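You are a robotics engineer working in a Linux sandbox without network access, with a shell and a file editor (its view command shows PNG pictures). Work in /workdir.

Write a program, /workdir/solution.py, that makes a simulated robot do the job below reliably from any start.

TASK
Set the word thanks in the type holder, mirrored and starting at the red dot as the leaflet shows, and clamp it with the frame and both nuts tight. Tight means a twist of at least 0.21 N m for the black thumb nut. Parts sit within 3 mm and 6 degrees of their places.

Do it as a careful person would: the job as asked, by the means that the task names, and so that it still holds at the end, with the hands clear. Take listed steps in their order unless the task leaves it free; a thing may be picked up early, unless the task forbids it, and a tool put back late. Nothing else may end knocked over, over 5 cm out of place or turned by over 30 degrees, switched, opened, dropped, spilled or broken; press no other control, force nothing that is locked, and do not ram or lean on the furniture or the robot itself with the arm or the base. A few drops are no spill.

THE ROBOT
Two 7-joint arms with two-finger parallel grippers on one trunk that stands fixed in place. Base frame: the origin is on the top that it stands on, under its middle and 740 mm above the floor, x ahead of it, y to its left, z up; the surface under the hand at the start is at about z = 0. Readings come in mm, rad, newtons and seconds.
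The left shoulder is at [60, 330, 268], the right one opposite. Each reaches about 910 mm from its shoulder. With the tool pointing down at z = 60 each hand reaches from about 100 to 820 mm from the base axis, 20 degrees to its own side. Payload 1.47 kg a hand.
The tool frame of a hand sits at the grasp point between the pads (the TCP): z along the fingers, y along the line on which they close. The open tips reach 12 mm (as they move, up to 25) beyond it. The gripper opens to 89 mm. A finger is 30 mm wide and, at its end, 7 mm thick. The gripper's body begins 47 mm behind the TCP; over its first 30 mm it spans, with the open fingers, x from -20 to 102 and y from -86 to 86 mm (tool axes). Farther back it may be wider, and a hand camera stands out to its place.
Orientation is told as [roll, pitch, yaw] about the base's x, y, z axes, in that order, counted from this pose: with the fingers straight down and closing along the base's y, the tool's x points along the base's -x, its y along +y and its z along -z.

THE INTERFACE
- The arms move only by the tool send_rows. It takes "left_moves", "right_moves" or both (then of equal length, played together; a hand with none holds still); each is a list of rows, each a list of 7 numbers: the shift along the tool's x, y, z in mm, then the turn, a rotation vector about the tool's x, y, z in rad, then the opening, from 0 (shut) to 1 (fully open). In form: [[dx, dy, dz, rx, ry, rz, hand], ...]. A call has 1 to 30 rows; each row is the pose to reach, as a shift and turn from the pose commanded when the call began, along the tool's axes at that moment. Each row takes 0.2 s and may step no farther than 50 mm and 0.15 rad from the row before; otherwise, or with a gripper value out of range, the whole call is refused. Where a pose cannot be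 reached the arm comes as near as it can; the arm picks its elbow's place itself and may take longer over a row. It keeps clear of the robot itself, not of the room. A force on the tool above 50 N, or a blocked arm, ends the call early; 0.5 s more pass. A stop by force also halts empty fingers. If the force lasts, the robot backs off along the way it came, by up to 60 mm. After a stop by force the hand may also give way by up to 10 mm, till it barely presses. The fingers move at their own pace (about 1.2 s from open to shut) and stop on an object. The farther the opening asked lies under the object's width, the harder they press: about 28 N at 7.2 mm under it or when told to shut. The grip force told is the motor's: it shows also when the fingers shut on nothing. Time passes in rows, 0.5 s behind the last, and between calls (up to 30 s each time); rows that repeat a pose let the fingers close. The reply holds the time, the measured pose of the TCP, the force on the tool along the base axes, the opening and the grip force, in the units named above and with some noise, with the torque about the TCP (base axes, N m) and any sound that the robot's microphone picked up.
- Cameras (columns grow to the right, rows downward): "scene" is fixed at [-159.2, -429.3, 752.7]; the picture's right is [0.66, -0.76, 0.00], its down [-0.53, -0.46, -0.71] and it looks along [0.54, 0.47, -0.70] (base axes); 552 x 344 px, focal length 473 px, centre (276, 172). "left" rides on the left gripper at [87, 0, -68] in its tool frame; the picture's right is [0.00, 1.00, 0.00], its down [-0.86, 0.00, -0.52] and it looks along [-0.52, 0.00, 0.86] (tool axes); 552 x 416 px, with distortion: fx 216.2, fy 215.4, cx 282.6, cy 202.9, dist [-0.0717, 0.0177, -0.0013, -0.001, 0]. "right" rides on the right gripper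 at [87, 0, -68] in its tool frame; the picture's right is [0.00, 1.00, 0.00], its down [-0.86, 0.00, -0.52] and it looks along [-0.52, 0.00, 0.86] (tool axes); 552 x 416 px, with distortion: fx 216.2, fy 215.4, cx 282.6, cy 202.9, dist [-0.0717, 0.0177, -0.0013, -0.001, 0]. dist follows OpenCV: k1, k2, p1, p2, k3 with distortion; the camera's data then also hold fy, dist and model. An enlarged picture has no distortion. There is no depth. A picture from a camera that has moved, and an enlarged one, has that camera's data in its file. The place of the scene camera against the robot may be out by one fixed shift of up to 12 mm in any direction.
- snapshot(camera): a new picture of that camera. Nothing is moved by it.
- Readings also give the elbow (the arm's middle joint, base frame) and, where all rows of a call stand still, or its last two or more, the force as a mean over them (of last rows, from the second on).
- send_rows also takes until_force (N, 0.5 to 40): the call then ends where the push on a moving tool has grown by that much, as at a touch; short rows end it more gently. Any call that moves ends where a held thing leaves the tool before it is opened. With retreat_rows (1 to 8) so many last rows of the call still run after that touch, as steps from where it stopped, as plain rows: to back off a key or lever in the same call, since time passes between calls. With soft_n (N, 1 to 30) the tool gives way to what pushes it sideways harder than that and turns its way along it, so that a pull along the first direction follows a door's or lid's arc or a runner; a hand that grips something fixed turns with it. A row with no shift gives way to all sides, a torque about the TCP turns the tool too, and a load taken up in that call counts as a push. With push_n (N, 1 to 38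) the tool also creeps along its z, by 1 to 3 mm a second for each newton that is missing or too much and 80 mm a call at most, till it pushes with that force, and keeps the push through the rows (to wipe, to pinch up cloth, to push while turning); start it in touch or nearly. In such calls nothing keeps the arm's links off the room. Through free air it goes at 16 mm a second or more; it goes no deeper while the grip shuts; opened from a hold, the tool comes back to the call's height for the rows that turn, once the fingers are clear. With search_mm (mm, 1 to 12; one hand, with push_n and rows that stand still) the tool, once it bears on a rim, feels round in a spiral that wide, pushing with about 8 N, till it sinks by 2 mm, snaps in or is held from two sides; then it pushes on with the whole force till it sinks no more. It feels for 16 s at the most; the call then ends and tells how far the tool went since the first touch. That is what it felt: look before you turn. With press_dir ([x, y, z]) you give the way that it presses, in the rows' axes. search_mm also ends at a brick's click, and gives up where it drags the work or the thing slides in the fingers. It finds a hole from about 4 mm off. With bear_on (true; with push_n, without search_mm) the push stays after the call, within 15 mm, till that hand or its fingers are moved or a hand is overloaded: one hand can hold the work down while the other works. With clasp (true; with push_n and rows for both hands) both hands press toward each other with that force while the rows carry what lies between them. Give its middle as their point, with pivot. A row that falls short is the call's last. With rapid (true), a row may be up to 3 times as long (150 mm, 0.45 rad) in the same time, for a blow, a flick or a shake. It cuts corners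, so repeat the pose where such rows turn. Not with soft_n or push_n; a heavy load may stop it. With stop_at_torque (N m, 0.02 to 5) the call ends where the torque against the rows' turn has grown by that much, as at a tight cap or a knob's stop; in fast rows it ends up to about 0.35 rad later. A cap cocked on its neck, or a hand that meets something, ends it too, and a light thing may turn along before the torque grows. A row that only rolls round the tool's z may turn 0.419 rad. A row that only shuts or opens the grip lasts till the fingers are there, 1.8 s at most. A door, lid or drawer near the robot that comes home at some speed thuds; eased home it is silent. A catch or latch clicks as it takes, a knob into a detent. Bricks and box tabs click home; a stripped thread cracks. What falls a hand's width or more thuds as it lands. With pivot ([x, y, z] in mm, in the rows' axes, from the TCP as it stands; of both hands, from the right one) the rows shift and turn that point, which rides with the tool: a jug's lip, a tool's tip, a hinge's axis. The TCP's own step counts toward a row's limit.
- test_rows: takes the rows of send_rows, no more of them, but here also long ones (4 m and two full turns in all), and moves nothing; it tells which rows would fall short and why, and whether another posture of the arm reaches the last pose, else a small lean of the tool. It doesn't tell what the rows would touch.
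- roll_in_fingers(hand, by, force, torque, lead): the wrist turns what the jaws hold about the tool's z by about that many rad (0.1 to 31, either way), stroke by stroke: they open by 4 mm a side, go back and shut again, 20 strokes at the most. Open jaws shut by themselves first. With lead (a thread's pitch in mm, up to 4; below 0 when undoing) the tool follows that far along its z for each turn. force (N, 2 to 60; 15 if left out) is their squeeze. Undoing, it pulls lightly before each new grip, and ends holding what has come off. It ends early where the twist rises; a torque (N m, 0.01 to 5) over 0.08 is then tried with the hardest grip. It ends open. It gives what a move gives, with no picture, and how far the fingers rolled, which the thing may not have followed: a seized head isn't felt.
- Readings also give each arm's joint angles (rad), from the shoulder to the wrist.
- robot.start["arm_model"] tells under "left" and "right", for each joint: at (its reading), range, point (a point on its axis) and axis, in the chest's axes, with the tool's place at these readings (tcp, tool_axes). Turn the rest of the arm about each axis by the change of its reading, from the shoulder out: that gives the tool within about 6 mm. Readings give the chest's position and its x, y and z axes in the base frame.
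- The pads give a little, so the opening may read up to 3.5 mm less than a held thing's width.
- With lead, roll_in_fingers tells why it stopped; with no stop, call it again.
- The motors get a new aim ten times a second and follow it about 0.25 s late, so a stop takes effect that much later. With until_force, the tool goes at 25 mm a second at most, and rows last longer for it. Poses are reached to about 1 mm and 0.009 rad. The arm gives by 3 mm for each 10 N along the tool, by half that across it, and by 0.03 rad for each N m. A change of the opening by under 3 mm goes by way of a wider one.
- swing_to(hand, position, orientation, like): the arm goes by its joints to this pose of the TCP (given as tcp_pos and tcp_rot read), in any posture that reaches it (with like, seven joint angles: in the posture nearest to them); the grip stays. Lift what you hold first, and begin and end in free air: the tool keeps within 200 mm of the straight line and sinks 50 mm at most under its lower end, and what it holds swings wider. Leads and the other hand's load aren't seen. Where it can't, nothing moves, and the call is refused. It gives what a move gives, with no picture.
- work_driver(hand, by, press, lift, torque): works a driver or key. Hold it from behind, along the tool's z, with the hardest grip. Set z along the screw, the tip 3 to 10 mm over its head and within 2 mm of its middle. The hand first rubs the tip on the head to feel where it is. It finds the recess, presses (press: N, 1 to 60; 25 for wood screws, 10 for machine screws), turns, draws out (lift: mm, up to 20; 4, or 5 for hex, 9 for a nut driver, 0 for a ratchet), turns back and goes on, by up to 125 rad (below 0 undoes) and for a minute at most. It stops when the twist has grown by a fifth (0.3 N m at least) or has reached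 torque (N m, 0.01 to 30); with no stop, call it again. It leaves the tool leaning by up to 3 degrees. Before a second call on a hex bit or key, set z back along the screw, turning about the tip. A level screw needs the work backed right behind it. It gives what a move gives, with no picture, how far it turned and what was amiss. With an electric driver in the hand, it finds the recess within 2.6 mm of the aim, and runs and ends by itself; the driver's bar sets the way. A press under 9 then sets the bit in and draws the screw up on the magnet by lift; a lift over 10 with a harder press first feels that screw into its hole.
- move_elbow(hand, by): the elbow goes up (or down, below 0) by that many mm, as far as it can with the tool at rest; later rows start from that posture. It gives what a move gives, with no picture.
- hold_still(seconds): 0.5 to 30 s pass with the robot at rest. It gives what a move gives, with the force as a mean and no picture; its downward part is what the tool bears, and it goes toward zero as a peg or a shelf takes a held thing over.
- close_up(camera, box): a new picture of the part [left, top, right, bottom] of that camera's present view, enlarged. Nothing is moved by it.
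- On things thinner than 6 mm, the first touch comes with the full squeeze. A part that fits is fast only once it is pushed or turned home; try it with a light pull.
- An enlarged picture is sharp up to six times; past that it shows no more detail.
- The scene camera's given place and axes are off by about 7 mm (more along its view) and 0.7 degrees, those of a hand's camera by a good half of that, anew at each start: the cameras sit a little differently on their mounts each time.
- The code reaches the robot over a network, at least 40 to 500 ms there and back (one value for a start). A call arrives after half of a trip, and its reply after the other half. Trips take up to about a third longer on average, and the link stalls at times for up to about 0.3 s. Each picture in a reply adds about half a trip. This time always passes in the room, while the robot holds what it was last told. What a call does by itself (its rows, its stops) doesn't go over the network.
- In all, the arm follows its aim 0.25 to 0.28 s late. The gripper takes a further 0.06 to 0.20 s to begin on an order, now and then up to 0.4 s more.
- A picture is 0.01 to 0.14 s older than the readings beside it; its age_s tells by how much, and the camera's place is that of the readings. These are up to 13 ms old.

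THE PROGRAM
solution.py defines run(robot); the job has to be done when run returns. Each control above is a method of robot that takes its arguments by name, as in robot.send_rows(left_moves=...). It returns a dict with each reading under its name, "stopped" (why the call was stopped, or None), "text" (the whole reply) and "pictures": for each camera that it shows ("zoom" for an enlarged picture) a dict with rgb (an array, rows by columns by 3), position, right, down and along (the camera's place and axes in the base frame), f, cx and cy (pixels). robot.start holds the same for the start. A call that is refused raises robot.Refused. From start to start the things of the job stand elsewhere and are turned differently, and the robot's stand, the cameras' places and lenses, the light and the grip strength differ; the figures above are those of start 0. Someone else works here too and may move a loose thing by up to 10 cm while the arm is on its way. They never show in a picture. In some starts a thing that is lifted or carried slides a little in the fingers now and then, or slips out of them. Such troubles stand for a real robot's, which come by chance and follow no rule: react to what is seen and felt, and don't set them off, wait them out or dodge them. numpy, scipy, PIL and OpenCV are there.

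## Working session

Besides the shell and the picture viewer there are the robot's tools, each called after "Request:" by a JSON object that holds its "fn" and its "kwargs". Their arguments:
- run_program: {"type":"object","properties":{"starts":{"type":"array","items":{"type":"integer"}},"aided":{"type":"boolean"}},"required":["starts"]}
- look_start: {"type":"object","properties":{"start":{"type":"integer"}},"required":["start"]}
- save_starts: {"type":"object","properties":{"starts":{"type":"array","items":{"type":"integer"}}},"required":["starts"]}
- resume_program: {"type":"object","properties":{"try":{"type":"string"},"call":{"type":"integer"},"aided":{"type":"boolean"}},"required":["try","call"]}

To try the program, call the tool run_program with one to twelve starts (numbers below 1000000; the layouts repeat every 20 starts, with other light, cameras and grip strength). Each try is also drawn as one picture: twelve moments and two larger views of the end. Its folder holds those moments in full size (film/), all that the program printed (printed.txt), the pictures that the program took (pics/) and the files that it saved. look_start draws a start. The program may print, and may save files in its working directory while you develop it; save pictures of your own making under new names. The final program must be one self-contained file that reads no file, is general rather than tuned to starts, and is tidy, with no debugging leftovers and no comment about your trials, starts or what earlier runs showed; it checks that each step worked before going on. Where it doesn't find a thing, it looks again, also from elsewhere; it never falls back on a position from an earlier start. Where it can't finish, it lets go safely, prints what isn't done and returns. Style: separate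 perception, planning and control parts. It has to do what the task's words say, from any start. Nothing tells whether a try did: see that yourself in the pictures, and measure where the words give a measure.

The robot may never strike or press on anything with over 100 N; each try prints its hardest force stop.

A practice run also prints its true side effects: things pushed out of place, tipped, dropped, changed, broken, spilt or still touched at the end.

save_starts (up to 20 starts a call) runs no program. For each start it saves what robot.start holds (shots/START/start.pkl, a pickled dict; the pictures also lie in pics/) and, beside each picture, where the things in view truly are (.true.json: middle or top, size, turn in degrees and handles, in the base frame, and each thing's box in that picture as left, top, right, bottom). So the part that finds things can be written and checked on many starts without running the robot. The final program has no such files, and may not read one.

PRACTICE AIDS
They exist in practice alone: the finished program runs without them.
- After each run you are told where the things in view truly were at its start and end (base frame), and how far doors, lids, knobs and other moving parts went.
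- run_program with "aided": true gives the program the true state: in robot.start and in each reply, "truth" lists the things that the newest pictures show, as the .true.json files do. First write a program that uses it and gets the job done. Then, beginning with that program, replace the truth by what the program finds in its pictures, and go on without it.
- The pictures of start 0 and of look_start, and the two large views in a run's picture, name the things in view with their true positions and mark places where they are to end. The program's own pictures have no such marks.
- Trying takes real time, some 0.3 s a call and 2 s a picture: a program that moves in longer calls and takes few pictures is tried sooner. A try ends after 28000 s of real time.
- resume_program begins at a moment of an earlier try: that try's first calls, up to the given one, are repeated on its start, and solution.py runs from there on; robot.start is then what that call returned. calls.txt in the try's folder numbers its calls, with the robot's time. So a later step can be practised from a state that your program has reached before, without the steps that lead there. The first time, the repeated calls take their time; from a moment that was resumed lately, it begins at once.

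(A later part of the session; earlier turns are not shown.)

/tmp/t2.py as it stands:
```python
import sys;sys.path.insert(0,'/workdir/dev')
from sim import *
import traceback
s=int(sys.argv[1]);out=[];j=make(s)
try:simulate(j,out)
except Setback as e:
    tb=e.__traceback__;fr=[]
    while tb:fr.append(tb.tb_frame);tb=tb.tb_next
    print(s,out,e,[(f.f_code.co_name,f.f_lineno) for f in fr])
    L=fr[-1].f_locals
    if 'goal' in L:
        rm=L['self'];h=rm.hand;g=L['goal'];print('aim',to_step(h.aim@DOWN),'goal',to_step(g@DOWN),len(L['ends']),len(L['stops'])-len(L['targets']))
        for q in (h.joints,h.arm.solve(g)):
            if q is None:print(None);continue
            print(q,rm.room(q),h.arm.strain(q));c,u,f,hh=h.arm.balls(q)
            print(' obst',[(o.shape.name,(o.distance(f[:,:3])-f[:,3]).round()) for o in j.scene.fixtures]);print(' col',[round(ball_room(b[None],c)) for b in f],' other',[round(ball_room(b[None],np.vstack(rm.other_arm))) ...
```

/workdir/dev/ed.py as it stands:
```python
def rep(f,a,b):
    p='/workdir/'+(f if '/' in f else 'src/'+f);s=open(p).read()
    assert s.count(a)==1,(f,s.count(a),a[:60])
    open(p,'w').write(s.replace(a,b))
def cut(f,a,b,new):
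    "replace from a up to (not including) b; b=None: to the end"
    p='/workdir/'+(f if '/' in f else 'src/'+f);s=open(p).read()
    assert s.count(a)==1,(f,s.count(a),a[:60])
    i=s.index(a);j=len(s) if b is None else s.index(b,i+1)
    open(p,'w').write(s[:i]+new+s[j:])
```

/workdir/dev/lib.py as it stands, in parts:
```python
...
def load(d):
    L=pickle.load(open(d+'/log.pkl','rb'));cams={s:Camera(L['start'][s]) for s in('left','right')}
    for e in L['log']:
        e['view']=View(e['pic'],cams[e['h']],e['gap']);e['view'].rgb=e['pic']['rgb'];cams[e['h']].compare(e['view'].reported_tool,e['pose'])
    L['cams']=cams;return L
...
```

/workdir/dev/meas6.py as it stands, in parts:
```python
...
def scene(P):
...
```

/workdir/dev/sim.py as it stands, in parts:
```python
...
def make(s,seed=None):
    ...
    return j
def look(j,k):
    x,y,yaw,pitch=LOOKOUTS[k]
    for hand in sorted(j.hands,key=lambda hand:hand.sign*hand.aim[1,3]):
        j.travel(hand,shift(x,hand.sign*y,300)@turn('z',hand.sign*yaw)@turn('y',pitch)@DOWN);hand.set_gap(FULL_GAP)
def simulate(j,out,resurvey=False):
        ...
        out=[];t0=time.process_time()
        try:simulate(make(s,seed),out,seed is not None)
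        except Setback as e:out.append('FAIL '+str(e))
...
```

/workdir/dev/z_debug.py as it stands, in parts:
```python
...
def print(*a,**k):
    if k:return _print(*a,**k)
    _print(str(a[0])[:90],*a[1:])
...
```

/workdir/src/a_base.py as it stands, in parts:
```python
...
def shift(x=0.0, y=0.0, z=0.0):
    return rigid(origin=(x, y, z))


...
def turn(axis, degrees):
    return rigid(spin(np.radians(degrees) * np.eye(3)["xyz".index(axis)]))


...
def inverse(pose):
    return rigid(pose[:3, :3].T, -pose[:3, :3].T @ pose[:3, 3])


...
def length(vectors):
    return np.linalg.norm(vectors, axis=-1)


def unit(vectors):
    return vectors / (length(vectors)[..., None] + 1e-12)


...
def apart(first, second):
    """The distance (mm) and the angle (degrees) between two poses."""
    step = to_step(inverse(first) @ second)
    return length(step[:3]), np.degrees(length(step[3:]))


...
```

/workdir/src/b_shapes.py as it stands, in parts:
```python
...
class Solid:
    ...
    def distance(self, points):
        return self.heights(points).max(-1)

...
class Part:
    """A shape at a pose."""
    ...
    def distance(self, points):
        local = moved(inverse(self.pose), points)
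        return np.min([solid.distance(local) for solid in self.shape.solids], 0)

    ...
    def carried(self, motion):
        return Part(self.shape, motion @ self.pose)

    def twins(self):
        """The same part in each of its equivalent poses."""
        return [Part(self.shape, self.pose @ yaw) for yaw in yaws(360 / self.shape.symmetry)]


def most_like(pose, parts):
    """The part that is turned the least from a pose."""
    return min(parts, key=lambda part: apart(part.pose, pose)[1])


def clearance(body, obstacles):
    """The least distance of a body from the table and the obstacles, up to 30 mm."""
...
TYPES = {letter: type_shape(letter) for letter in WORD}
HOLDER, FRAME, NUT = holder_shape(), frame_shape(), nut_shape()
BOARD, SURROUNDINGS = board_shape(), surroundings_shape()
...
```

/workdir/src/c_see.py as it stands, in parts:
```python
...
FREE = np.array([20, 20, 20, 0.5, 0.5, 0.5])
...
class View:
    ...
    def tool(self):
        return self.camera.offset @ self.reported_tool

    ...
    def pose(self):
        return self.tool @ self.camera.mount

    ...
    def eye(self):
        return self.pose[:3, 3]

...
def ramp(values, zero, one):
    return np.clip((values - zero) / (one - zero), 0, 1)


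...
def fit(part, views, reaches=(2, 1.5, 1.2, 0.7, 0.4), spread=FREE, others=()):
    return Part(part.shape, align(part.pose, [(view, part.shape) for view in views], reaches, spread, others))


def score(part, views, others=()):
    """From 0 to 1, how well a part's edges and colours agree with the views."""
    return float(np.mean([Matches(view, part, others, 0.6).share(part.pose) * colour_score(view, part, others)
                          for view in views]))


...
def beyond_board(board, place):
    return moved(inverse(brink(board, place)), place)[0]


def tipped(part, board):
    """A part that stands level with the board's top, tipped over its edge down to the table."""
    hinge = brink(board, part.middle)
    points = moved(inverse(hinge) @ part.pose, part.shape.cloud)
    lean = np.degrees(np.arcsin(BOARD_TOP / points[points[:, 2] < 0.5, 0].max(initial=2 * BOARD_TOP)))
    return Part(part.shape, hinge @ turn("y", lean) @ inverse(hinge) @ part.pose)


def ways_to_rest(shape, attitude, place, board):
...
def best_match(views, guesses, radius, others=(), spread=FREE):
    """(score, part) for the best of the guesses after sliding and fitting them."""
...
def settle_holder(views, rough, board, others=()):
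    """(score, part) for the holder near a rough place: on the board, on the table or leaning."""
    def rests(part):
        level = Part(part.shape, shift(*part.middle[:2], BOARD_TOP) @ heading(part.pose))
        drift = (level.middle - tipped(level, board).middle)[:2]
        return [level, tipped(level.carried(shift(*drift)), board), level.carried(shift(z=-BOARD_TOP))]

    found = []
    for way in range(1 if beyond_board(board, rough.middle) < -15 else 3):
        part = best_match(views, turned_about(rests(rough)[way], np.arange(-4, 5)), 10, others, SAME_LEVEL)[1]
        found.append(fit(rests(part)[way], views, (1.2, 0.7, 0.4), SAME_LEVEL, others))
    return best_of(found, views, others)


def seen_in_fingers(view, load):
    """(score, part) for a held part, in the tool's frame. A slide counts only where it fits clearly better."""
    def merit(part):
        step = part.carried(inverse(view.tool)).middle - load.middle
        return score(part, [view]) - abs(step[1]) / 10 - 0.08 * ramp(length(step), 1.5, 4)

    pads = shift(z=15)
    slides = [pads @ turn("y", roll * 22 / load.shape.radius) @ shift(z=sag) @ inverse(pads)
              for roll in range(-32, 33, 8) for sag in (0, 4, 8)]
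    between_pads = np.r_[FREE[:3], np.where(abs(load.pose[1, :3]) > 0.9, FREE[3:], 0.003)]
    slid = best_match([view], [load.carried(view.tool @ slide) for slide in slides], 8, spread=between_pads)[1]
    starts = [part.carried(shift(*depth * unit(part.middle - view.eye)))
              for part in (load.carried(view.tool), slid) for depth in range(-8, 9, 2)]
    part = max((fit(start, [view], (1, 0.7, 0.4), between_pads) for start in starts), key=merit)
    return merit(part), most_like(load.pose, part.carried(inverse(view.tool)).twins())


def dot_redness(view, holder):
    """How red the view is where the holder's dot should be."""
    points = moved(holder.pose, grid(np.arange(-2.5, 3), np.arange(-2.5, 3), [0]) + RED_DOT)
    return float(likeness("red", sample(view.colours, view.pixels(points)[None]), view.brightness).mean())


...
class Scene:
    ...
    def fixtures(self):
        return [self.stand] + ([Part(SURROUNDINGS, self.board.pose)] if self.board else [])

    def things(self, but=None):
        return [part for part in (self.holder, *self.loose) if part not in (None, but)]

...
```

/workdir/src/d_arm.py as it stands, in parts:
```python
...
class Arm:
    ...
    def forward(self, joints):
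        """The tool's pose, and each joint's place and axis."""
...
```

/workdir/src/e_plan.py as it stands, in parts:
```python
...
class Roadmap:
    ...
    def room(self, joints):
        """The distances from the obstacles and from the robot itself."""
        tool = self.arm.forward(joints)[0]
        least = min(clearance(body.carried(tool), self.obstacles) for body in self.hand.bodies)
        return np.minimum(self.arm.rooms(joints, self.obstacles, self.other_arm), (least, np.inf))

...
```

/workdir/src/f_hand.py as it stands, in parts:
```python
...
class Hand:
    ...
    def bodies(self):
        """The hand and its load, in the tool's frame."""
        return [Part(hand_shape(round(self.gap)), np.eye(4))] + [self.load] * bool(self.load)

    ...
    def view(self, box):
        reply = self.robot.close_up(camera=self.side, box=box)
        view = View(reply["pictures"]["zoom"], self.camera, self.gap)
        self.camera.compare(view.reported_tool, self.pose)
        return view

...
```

```bash
cd /workdir/dev; cat > /tmp/e1.py <<'EOF'
exec(open('/workdir/dev/ed.py').read())
cut('c_see.py','def seen_in_fingers(','def dot_redness(','''def seen_in_fingers(view, load):
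    """(score, part) for a held part, in the tool's frame. A slide counts only where it fits clearly better."""
    def merit(part):
        step = (part.middle - held.middle) @ view.tool[:3, :3]
        change = length(step) + apart(part.pose, held.pose)[1] / 3
        return score(part, [view]) - abs(step[1]) / 10 - 0.08 * ramp(change, 2, 4)

    def slid(roll):
        slides = [shift(z=15) @ turn("y", roll * 22 / load.shape.radius) @ shift(z=sag - 15) for sag in (0, 4, 8)]
        return best_match([view], [load.carried(view.tool @ slide) for slide in slides], 8, spread=between_pads)[1]

    held = load.carried(view.tool)
    between_pads = np.r_[FREE[:3], np.where(abs(load.pose[1, :3]) > 0.9, FREE[3:], 0.003)]
    starts = [part.carried(shift(*depth * unit(part.middle - view.eye)))
              for part in (held, max(map(slid, range(-32, 33, 8)), key=merit)) for depth in range(-8, 9, 2)]
    part = max((fit(start, [view], (1, 0.7, 0.4), between_pads) for start in starts), key=merit)
    return merit(part), most_like(load.pose, part.carried(inverse(view.tool)).twins())


''')
EOF
python3 /tmp/e1.py; python3 t_load.py 1 > /tmp/o1.txt & time python3 t_load.py 0; wait; cat /tmp/o1.txt
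```

```text
slid 025_start59 500 letter S q 0.68 d 2.0 a 12 true q 0.78 M [ 8.23 -7.98 -0.38]
slid 032_start63 221 letter H q 0.83 d 2.0 a 11 true q 0.92 M [ 5.15 -4.31 -0.43]
slid 032_start63 221 letter H q 0.84 d 1.9 a 11 true q 0.92 M [ 2.38 -4.39 -0.05]
slid 032_start72 499 letter K q 0.90 d 3.5 a 3 true q 0.93 M [ 3.16 -4.   -0.04]
slid 032_start72 624 letter K q 0.89 d 3.6 a 1 true q 0.96 M [-1.4  -2.43  0.13]
('same', 'fra') 12 q [0.85 0.85 0.86 0.9 ] d [0.62 1.45 1.67 1.71] a [0.06 0.16 0.18 0.18]
('same', 'let') 131 q [0.73 0.78 0.88 0.94] d [0.83 1.35 1.7  2.12] a [0.03 0.31 1.02 2.44]
('same', 'nut') 54 q [0.81 0.83 0.85 0.87] d [0.99 1.41 2.26 2.47] a [0.15 1.07 1.7  2.04]
('slid', 'fra') 24 q [0.78 0.78 0.79 0.83] d [0.7  1.65 1.76 1.8 ] a [0.09 0.2  0.21 0.22]
('slid', 'let') 262 q [0.64 0.71 0.8  0.87] d [0.82 1.4  1.96 3.59] a [ 0.03  0.37  2.86 11.84]
('slid', 'nut') 108 q [0.72 0.75 0.77 0.79] d [0.99 1.41 1.92 2.48] a [0.09 0.96 1.92 2.49]
slid 025_start43 302 nut q 0.62 d 3.0 a 2 true q 0.69 M [-7.99 -2.25  0.34]
slid 025_start43 302 nut q 0.62 d 3.0 a 2 true q 0.69 M [-5.28 -3.49  0.07]
same 025_start58 87 letter H q 0.85 d 0.7 a 9 true q 0.49 M [ 0.14 -1.44  0.  ]
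slid 025_start58 87 letter H q 0.82 d 0.7 a 9 true q 0.49 M [ 1.04 -5.48 -0.19]
slid 025_start58 87 letter H q 0.86 d 0.7 a 9 true q 0.49 M [ 1.21 -6.89 -0.08]
same 032_start64 935 nut q 0.81 d 3.9 a 0 true q 0.80 M [-0.48 -0.58  0.  ]
slid 032_start64 935 nut q 0.73 d 3.7 a 0 true q 0.80 M [-3.19 -4.98  0.06]
slid 032_start64 935 nut q 0.74 d 4.0 a 0 true q 0.80 M [-8.9  -5.12  0.49]
('same', 'fra') 14 q [0.79 0.8  0.84 0.9 ] d [0.83 1.17 1.35 1.41] a [0.06 0.12 0.14 0.14]
('same', 'let') 123 q [0.77 0.84 0.88 0.94] d [0.87 1.41 1.66 2.02] a [0.04 0.31 0.82 9.  ]
('same', 'nut') 53 q [0.68 0.81 0.85 0.87] d [1.   1.61 2.14 3.9 ] a [0.07 0.81 1.6  2.  ]
('slid', 'fra') 28 q [0.73 0.73 0.77 0.82] d [0.85 1.4  1.45 1.47] a [0.08 0.17 0.23 0.25]
('slid', 'let') 246 q [0.69 0.77 0.8  0.87] d [0.89 1.47 1.68 2.06] a [0.04 0.15 3.01 9.02]
('slid', 'nut') 106 q [0.62 0.69 0.77 0.79] d [1.03 1.62 3.02 3.96] a [0.08 0.72 1.61 1.94]
real	7m23.472s
user	7m1.917s
sys	0m1.851s
```

```bash
cd /workdir/dev; cat > /tmp/e1.py <<'EOF'
exec(open('/workdir/dev/ed.py').read())
rep('c_see.py','''    found = []
    for way in range(1 if beyond_board(board, rough.middle) < -15 else 3):
''','''    found, beyond = [], [beyond_board(board, place) for place in (rough.middle, *rough.corners)]
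    for way in np.flatnonzero([beyond[0] < 15, beyond[0] > -15, min(beyond) > -15]):
''')
rep('dev/sim.py','''def look(j,k):''','''def random_layout(k):
    rng=np.random.default_rng(k);j=make(k%20);sc=j.scene;sc.loose=[]
    while True:
        b=np.array([rng.choice([270,320,370,370]),rng.choice([-110,-10,-10,40,90,-60])]);sc.board=Part(BOARD,shift(*b))
        p=b+(rng.uniform(-165,5),rng.uniform(-50,50))
        H=Part(HOLDER,shift(*p,8)@turn('z',rng.choice([-90,90])+rng.uniform(-50,50)))
        if beyond_board(sc.board,H.middle)>0:H=tipped(H,sc.board)
        F=Part(FRAME,shift(b[0]+85,b[1],18)@turn('z',90))
        if 180<p[0] and min(o.distance(H.cloud).min() for o in(*sc.fixtures,F))>5:break
    sc.holder=H;sc.loose=[F]
    for sh in[*TYPES.values(),NUT,NUT]:
        while True:
            p=np.r_[b+(rng.uniform(-190,68) if rng.random()<.5 else rng.uniform(-100,68),rng.uniform(-378,378)),8]
            att=turn('z',rng.uniform(0,360))@(np.eye(4) if sh is NUT or rng.random()<.93 else [turn('y',90),turn('x',103)][rng.integers(2)])
            P=ways_to_rest(sh,att,p,sc.board)[0];d=lambda o:o.distance(P.cloud).min()
            if p[0]>95 and clearance(P,[sc.board])>-.1 and min(map(d,sc.things()))>rng.uniform(10,35) and d(sc.stand)>rng.uniform(17,60) and d(sc.fixtures[1])>10:break
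        sc.loose.append(P)
    return j
def look(j,k):''')
rep('dev/sim.py','simulate(make(s,seed),out,seed is not None)','simulate(make(s,seed) if s<20 else random_layout(s),out,seed is not None)')
EOF
python3 /tmp/e1.py; (nohup python3 sim.py $(seq 100 2 130) > /tmp/r0.txt 2>&1 &); (nohup python3 sim.py $(seq 101 2 131) > /tmp/r1.txt 2>&1 &); sleep 570; cat /tmp/r0.txt /tmp/r1.txt
```

```text
100 Tr0.4 Hl0.6 Ar0.9 Nr0.4 Kr0.6 Sr0.9 fr0.6 nr1.0 [r150] nr2.2*(w27 t23>0 9s) nr0.7 [r150] 68s
102 Tr0.9 Hr0.5 Al1.0 Nr2.0 Kr0.8 Sl0.9~4 fr0.7~4 nr1.0 [r150] nr1.1 [l150] 63s
104 Tr0.2 Hr1.2 Al0.6 Nl0.8 Kr0.8~4 Sr0.8 fr0.6 nl1.8*(w27 t0>0 9s) nl0.9 [r150] nl0.7 [l150] 60s
106 Tr1.7*(w22 t23>0 3s) Tr0.5 Hr0.8 Ar0.8 Nl1.7 Kl0.7 Sl2.8*(w35 t0>90 8s) Sl2.3*(w22 t45>0 1s) Sl0.6 fl1.1 nr1.4 [r60] nr1.1 [l150] 71s
108 Tr1.2~5 Hl0.8~5 Ar2.1*(w22 t38>0 3s) Ar0.8 Nr1.5 Kl1.5~4 Sl0.9 fl1.0 nl2.3 [r90] nr1.0 [r150] 105s
110 Tl0.6 Hl0.5 Al1.6 Nl2.3*(w22 t38>0 1s) Nl0.5 Kl2.9*(w19 t17>103 10s) Kr2.4*(w19 t58>0 1s) Kl1.0 Sr0.7 fr0.7 nl1.3 [l150] nr0.9 [r150] 70s
101 Tr1.4*(w22 t7>0 4s) Tl0.9 Hr0.5 Ar0.4 Nl0.6 Kr0.5~4 Sr1.5 fr0.7 nl1.3~5 [l150] nl1.8*(w27 t7>0 8s) nl0.6 [l150] 81s
103 Tl0.6 Hr0.4 Ar1.8*(w22 t30>0 3s) Ar0.4 Nr0.6 Kr1.1 Sr1.0 fr0.8 nr0.9 [l150] nr1.1 [r150] 58s
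105 Tl0.5 Hr0.7~4 Ar0.7 Nl1.5~4 Kr2.4*(w19 t43>0 1s) Kr0.6 Sr0.6 fr0.8 nl0.9 [r150] nl1.7*(w27 t8>0 8s) nl0.6 [l150] 73s
107 Tl1.9*(w22 t30>0 3s) Tl1.1 Hr2.0*(w22 t45>0 3s) FAIL no free way for the right hand 30s
109 Tl0.5 Hr1.1~4 Al0.6 Nl1.1 Kl1.2 Sl0.3 fl0.8 nl1.2 [r150] nl1.0 [l150] 61s
111 Tl0.9~4 Hl1.3 Ar1.7*(w22 t23>0 3s) Ar1.0 Nl0.7 Kr0.7~4 Sr1.0 fr1.1 nl1.3 [l150] nl0.9 [l60] 72s
113 Tr2.3*(w22 t15>0 4s) Tl1.8~4 Hr1.5~4 Ar1.6 Nr1.1 Kr1.7 Sr0.6 fl1.8~5 nr3.5*(w27 t23>0 13s) nl3.0 [l60] nr0.8 [r150] 102s
```

```bash
sleep 575; cat /tmp/r0.txt /tmp/r1.txt | wc -l
```

```text
29
```

```bash
sleep 500; cat /tmp/r0.txt /tmp/r1.txt | sort -n | tail -n +12
```

```text
111 Tl0.9~4 Hl1.3 Ar1.7*(w22 t23>0 3s) Ar1.0 Nl0.7 Kr0.7~4 Sr1.0 fr1.1 nl1.3 [l150] nl0.9 [l60] 72s
112 Tr1.6*(w22 t0>0 4s) Tl1.2~5 Hl1.5 Ar1.6~5 Nr1.7 Kr1.0 Sr2.0*(w16 t30>0 3s) Sr0.6 fr0.9 nr2.5*(w27 t0>0 11s) nl2.2~7 [l90] nl0.9 [r150] 125s
113 Tr2.3*(w22 t15>0 4s) Tl1.8~4 Hr1.5~4 Ar1.6 Nr1.1 Kr1.7 Sr0.6 fl1.8~5 nr3.5*(w27 t23>0 13s) nl3.0 [l60] nr0.8 [r150] 102s
114 Tr1.8*(w22 t30>0 4s) Tr0.5 Hl1.3 Al0.8 Nl0.6 Kr1.4*(w22 t8>0 3s) Kr0.4 Sr0.4 fr0.8 nr1.2 [l150] nr1.8*(w27 t22>0 8s) nr0.6 [r150] 69s
115 Tl0.9 Hr0.7 Ar0.7 Nr0.5 Kr0.5 Sr2.8*(w35 t0>90 9s) Sr2.4*(w22 t45>0 2s) Sr0.4 fr0.6 nl1.8*(w27 t7>0 10s) nl1.0 [l150] nl0.8 [r150] 87s
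116 Tl1.5~4 Hl1.4 Al1.6*(w22 t22>0 3s) Al0.4 Nr3.2*(w21 t24>103 6s) Nr4.0*(w21 t43>0 10s) Nl0.9~4 Kr2.3~4 Sr1.4 fl0.9~6 nr1.2~5 [l150] nr2.7*(w27 t30>0 8s) nr0.7 [r150] 123s
117 Tr0.6 Hl0.8 Al0.7 Nr2.3*(w21 t15>0 3s) Nr0.5 Kr0.8 Sl0.6~4 fr0.8~4 nl2.1*(w27 t15>0 8s) nr2.3~4 [l150] nl0.8 [r150] 81s
118 Tr1.0 Hr1.0 Ar1.2 Nl1.0 Kr0.7~4 Sl1.5 fr0.9~5 nl0.7~4 [l150] nr2.4*(w27 t15>0 7s) nr0.7 [r150] 62s
119 Tr2.9*(w35 t23>90 8s) Tl2.4*(w22 t30>0 1s) Tl0.4 Hl3.3*(w35 t13>103 13s) Hl2.9*(w24 t58>0 2s) Hl0.5 Ar1.6*(w22 t15>0 3s) Ar0.8 Nr3.2*(w32 t15>90 10s) Nr2.5*(w22 t38>0 2s) Nl0.6 Kr1.5~5 Sr0.3 fr0.7 nl1.4~4 [l150] nr1.0 [r150] 118s
120 Tl0.5 Hr2.3*(w22 t38>0 3s) Hr0.4 Al0.8 Nl0.5 Kl0.5 Sl0.5 fr0.9~4 nl1.8*(w27 t8>0 8s) nl1.9*(w27 t0>0 7s) nl0.6 [l150] nl0.8 [r150] 70s
121 Tl1.4 Hl0.7 Ar0.7 Nl0.7~4 Kr1.8*(w19 t7>0 3s) Kr0.8 Sl0.8~4 fl0.8 nl2.2 [r120] nr1.1 [r150] 68s
122 Tr0.6 Hl1.0 Ar0.9 Nl2.0*(w22 t38>0 2s) Nl0.6 Kr0.6 Sl1.3~4 fl0.7 nr0.8 [r150] nl2.2*(w27 t8>0 7s) nr1.8 [r120] 50s
123 Tl0.7 Hr0.4 Ar0.6 Nl0.5 Kr0.8 Sr0.8 fr0.6 nr1.5 [l150] nr0.9 [r150] 48s
124 Tl0.5 Hl2.0*(w22 t30>0 2s) Hl0.5 Al1.0 Nl0.5 Kl0.7 Sl1.1 fl0.6 nr0.8 [l150] nr1.1 [l150] 50s
125 Tl0.5 Hr0.6 Ar1.6*(w22 t15>0 2s) Ar0.5 Nl2.6*(w22 t38>0 1s) Nl0.5 Kr1.1~4 Sr1.6*(w22 t22>0 2s) Sr0.8 fr0.7 nr2.3*(w27 t23>0 7s) nr0.7 [r150] nl1.5~4 [l120] 62s
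126 Tr0.3 Hr0.6 Ar0.5 Nr1.0 Kr0.7 Sr1.0 fr0.6 nr0.9 [r150] nr1.1 [l150] 49s
127 Tl0.5 Hl0.5 Ar1.2 Nl0.7 Kl1.3 Sl1.6 fr1.0 nr1.3 [r150] nr2.7*(w27 t0>0 14s) nl2.2 [l90] 76s
128 Tl0.5 Hr2.4*(w22 t30>0 1s) Hl0.5 Al2.6*(w35 t15>90 9s) Al2.1*(w22 t30>0 1s) Ar0.6 Nr0.5 Kl1.2 Sl0.6 fl0.7 nr1.0 [r150] nl2.5*(w27 t30>0 9s) nl0.6 [l150] 88s
129 Tr2.5*(w18 t58>0 1s) Tr0.4 Hl0.8 Al1.2 Nr0.6 Kr1.8*(w22 t22>0 3s) Kr0.4 Sr0.5 fr0.8 nr1.0 [r150] nl0.9 [r150] 66s
130 Tr0.4 Hr0.6 Ar1.9*(w22 t30>0 3s) Ar0.5 Nl2.4*(w22 t38>0 3s) Nl0.6 Kl0.6 Sl0.5 fl0.9 nl1.1 [r120] nr1.0 [l150] 61s
131 Tl0.7 Hl0.6 Al0.5 Nr1.4~4 Kr1.3 Sr0.6 fl0.8~5 nl1.5 [l150] nr1.0~4 [r150] 53s
```

```bash
cd /workdir/dev; sed -i 's/j=make(s)/j=make(s) if s<20 else random_layout(s)/' /tmp/t2.py; cat >> /tmp/t2.py <<'EOF'
        for t,q in enumerate(np.linspace(L['stops'][-1][1],L['ends'][0][1],8)) if L['ends'] else []:
            tool=h.arm.forward(q)[0];print(tool[:3,3],rm.room(q),[round(clearance(h.bodies[0].carried(tool),[o])) for o in j.scene.fixtures])
EOF
python3 /tmp/t2.py 107
```

```text
107 ['Tl1.9*(w22 t30>0 4s)', 'Tl1.1', 'Hr2.0*(w22 t45>0 4s)'] no free way for the right hand [('<module>', 9), ('simulate', 68), ('travel', 38), ('trail', 219), ('route', 203)]
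aim [116.67 199.99  65.4    0.06   0.78  -0.14] goal [284.54  32.13 101.4    0.41   0.71  -0.99] 5 1
[ 0.47  0.8   0.84  1.88  0.25  0.89 -1.98] [13.65 18.43] 0.0
 obst [('stand', array([106., 161., 182., 168., 134., 118., 146., 120.])), ('surroundings', array([ 45., 101., 168., 222., 213., 193., 174., 197.]))]
 col [148, 172, 198, 231, 277, 319, 324, 331]  other [342, 325, 274, 215, 162, 105, 141, 87]
[ 0.72  0.07  0.    2.49  1.2   0.84 -2.33] [ 30.   138.93] 0.002986880095544566
 obst [('stand', array([163., 135.,  93., 121., 175., 166., 162., 186.])), ('surroundings', array([180., 162., 130.,  94.,  95., 121., 101., 156.]))]
 col [151, 143, 139, 149, 177, 208, 187, 246]  other [356, 357, 355, 358, 354, 323, 349, 314]
[116.27 199.5   65.06] [13.65 18.43] [30, 30]
[132.29 170.69  51.16] [-1.31 43.25] [21, 21]
[154.08 143.85  44.62] [-3.94 66.11] [14, 14]
[179.51 119.06  45.21] [-6.19 88.7 ] [14, 14]
[206.73  96.06  52.26] [ -5.97 112.6 ] [21, 21]
[234.16  74.33  64.83] [ -0.44 139.02] [30, 30]
[260.46  53.21  81.69] [ 18.14 148.96] [30, 30]
[284.54  32.11 101.4 ] [ 30.   138.93] [30, 30]
```

```bash
cd /workdir; ls; wc -l src/*.py; cat dev/build.sh; cat dev/z_debug.py
```

```text
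bak
dev
pics
runs
shots
solution.py
src
start0
   111 src/a_base.py
   333 src/b_shapes.py
   523 src/c_see.py
   101 src/d_arm.py
   393 src/e_plan.py
   154 src/f_hand.py
   471 src/g_job.py
  2086 total
#!/bin/bash
# build.sh [extra dev files]  (no args: final build)
cd /workdir; cat src/*.py "$@" > solution.py; python3 -c "import solution" && wc -l solution.py; rm -rf __pycache__


# ---- development instrumentation ----
import pickle as _pk, traceback as _tb, time as _time, sys as _sys
np.set_printoptions(precision=1,suppress=True,linewidth=200)
_T0=_time.time();_LIMIT=3600;_WH={};_F=[None];_N=[0];_J=[None];_K=[0];_TR=[None]
def _log(*a):
    if _F[0] is None:_F[0]=open('log.txt','w')
    print(*a,file=_F[0],flush=True)
def _st(p): return to_step(p)*[1,1,1,57.3,57.3,57.3]
class _R:
    def __init__(s,r): s._r=r
    def __getattr__(s,k):
        f=getattr(s._r,k)
        if k in('start','Refused'):return f
        def g(**kw):
            if _time.time()-_T0>_LIMIT:raise KeyboardInterrupt('dev time limit')
            try:r=f(**kw)
            except s._r.Refused as e:_log(_N[0],'SETBACK refused',k,kw.get('hand'),np.array(kw.get('position',0)),str(e)[:150]);raise
            _N[0]+=1
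            if r.get('truth'):
                _TR[0]=r['truth']
                for t in r['truth']:
                    c=np.array(t['centre']);old=_WH.setdefault(t['name'],[])
                    if 'left_tcp_pos' not in r or min(length(c-r[h+'_tcp_pos']) for h in('left','right') if True)<55 and max(r['left_grip_force'],r['right_grip_force'])>5:continue
                    if not any(length(c-o)<5 for o in old):
                        if old:_log(_N[0],'TRUTH',t['name'],c,'yaw',t['yaw'],'tilt',t.get('tilt'))
                        old.append(c)
            fr=_sys._getframe(1);h=fr.f_locals.get('self');sd=getattr(h,'side',kw.get('hand'));who=[]
            while fr and len(who)<4:
                if fr.f_code.co_name[0] not in '_<' and fr.f_code.co_name not in('send','swing'):who.append(fr.f_code.co_name)
                fr=fr.f_back
            if k=='test_rows':
                if 'every row' not in r['text']:_log(_N[0],'TEST',r['text'][:300].replace('\n',' '))
            elif k!='close_up' and sd:
                extra=[l for l in r['text'].split('\n') if not l.startswith(('left_','right_','chest','clock','left joints','right joints'))]
                _log(_N[0],'%.0f'%r['clock'],'<'.join(who[:2]),sd[0],np.array(r[sd+'_tcp_pos']),'F',np.array(r[sd+'_force']),'Tz',r[sd+'_wrist_torque'][2],'gap',r[sd+'_finger_gap'],r[sd+'_grip_force'],np.array(r[sd+'_joint angles'])[[2,3,6]] if k=='swing_to' else '',' | '.join(extra).replace('the force on the tool changed by as much as was asked','touch').split('; the commanded')[0][:400])
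            return r
        return g
_vi=View.__init__
def _vinit(s,p,c,g):_vi(s,p,c,g);s.rgb=p['rgb'];s.n=_N[0];s.pic={k:v for k,v in p.items() if k!='rgb'};_V.append(dict(n=s.n,pic=s.pic,gap=g,mount=c.mount,offset=c.offset))
_V=[]
View.__init__=_vinit
def _draw(view,p,text):
    im=np.ascontiguousarray(view.rgb).copy();pl,_,w=facing_edges(p,view.eye)
    for (u,v),ww in zip(view.pixels(moved(p.pose,pl)),w):
        if abs(u)+abs(v)<1e4:cv2.circle(im,(int(u*16),int(v*16)),12,(255,0,0) if ww>.45 else (0,255,255),-1,cv2.LINE_AA,4)
    cv2.putText(im,text,(4,16),0,0.55,(255,0,0),2);return im
_IM=[]
def _wrap(name):
    f=globals()[name]
    def _g(views,*a,**k):
        _K[0]+=1;t0=_time.process_time()
        try:q,p=f(views,*a,**k)
        finally:_K[0]-=1
        if not _K[0]:
            if name=='recognise' and _sys._getframe(1).f_code.co_name=='inspect':_state('see')
            who=_sys._getframe(1).f_code.co_name;v=views if isinstance(views,View) else views[0];H=_J[0].scene.holder;p0=p
            if name=='seen_in_fingers':p=p.carried(v.tool)
            rel=inverse(v.tool)@p.pose@DOWN if who=='measure_load' else inverse(H.pose)@p.pose if H and who not in('inspect','find_small_things') else p.pose
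            tr=[t for t in _TR[0] or [] if length(np.array(t['centre'])[:2]-p.middle[:2])<12 and p.shape.name.lower() in t['name']]
            _log(_N[0],'  SEE',who,p.shape.name,'%.2f'%q,_st(rel),'tilt %.1f'%tilt(rel),'cpu %.1f'%(_time.process_time()-t0),*[('err',p.middle-t['centre']) for t in tr])
            _IM.append(dict(n=v.n,who=who,name=p.shape.name,q=q,pose=p.pose,jpg=cv2.imencode('.jpg',_draw(v,p,'%d %s %s %.2f'%(v.n,who,p.shape.name,q))[...,::-1],[1,80])[1],pic=v.pic,gap=v.gap,mount=v.camera.mount,offset=v.camera.offset));p=p0
        return q,p
    globals()[name]=_g
for _n in('best_match','recognise','settle_holder','seen_in_fingers'):_wrap(_n)
_si=Setback.__init__
_ST=[]
def _state(tag,**k):
    j=_J[0];sc=j.scene;P=lambda p:p and (p.shape.name,p.pose)
    _ST.append(dict(n=_N[0],tag=tag,board=P(sc.board),holder=P(sc.holder),seated=[(SEATS.index(s),P(p)) for s,p in sc.seated.items()],loose=[P(p) for p in sc.loose],
        hands=[dict(aim=h.aim,load=P(h.load),opening=h.opening,reading={k:v for k,v in h.reading.items() if k.startswith(h.side)}) for h in j.hands],truth=_TR[0],**k))
def _sinit(s,*a):_si(s,*a);_log(_N[0],'SETBACK',*a);_state(a[0],goal=_sys._getframe(1).f_locals.get('goal'))
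Setback.__init__=_sinit
_sc=score
def score(p,v,o=()):
    q=_sc(p,v,o);who=_sys._getframe(1).f_code.co_name
    if who=='sees':
        _log(_N[0],'  SEE',who,p.shape.name,'%.2f'%q,'moved',p.middle-_sys._getframe(1).f_locals['part'].middle);_IM.append(dict(n=v[0].n,who=who,name=p.shape.name,q=q,pose=p.pose,jpg=cv2.imencode('.jpg',_draw(v[0],p,'%d %s %s %.2f'%(v[0].n,who,p.shape.name,q))[...,::-1],[1,80])[1]))
    return q
_nm=Planner.next_move
def _next(s,part,seat):
    _state('plan',part=(part.shape.name,part.pose),seat=SEATS.index(seat));t0=_time.process_time();m=_nm(s,part,seat);_log(_N[0],'PLAN',part.shape.name,part.middle,m.hand.side,'cost %.2f'%m.cost,'w',m.grip.width,'weak %.2f'%m.grip.weakness,'tooltilt %.0f'%tilt(part.pose@m.grip.tool@DOWN),None if m.goal is None else (m.goal[:3,3],round(tilt(m.goal))),'cpu %.1f'%(_time.process_time()-t0));return m
Planner.next_move=_next
_ji=Job.__init__
def _jinit(s,r):_J[0]=s;_ji(s,r)
Job.__init__=_jinit
_run=run
MOST_SETBACKS=4
_print=print
def print(*a,**k):
    if k:return _print(*a,**k)
    _print(str(a[0])[:90],*a[1:])
def run(robot):
    try:_run(_R(robot))
    except BaseException as e:_log(_tb.format_exc());print('CRASH',repr(e)[:200])
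    finally:
        _log('END cpu',_time.process_time());_pk.dump(_IM,open('seen.pkl','wb'));_pk.dump(_V,open('views.pkl','wb'));_pk.dump(dict(states=_ST,start=robot.start),open('states.pkl','wb'))
```

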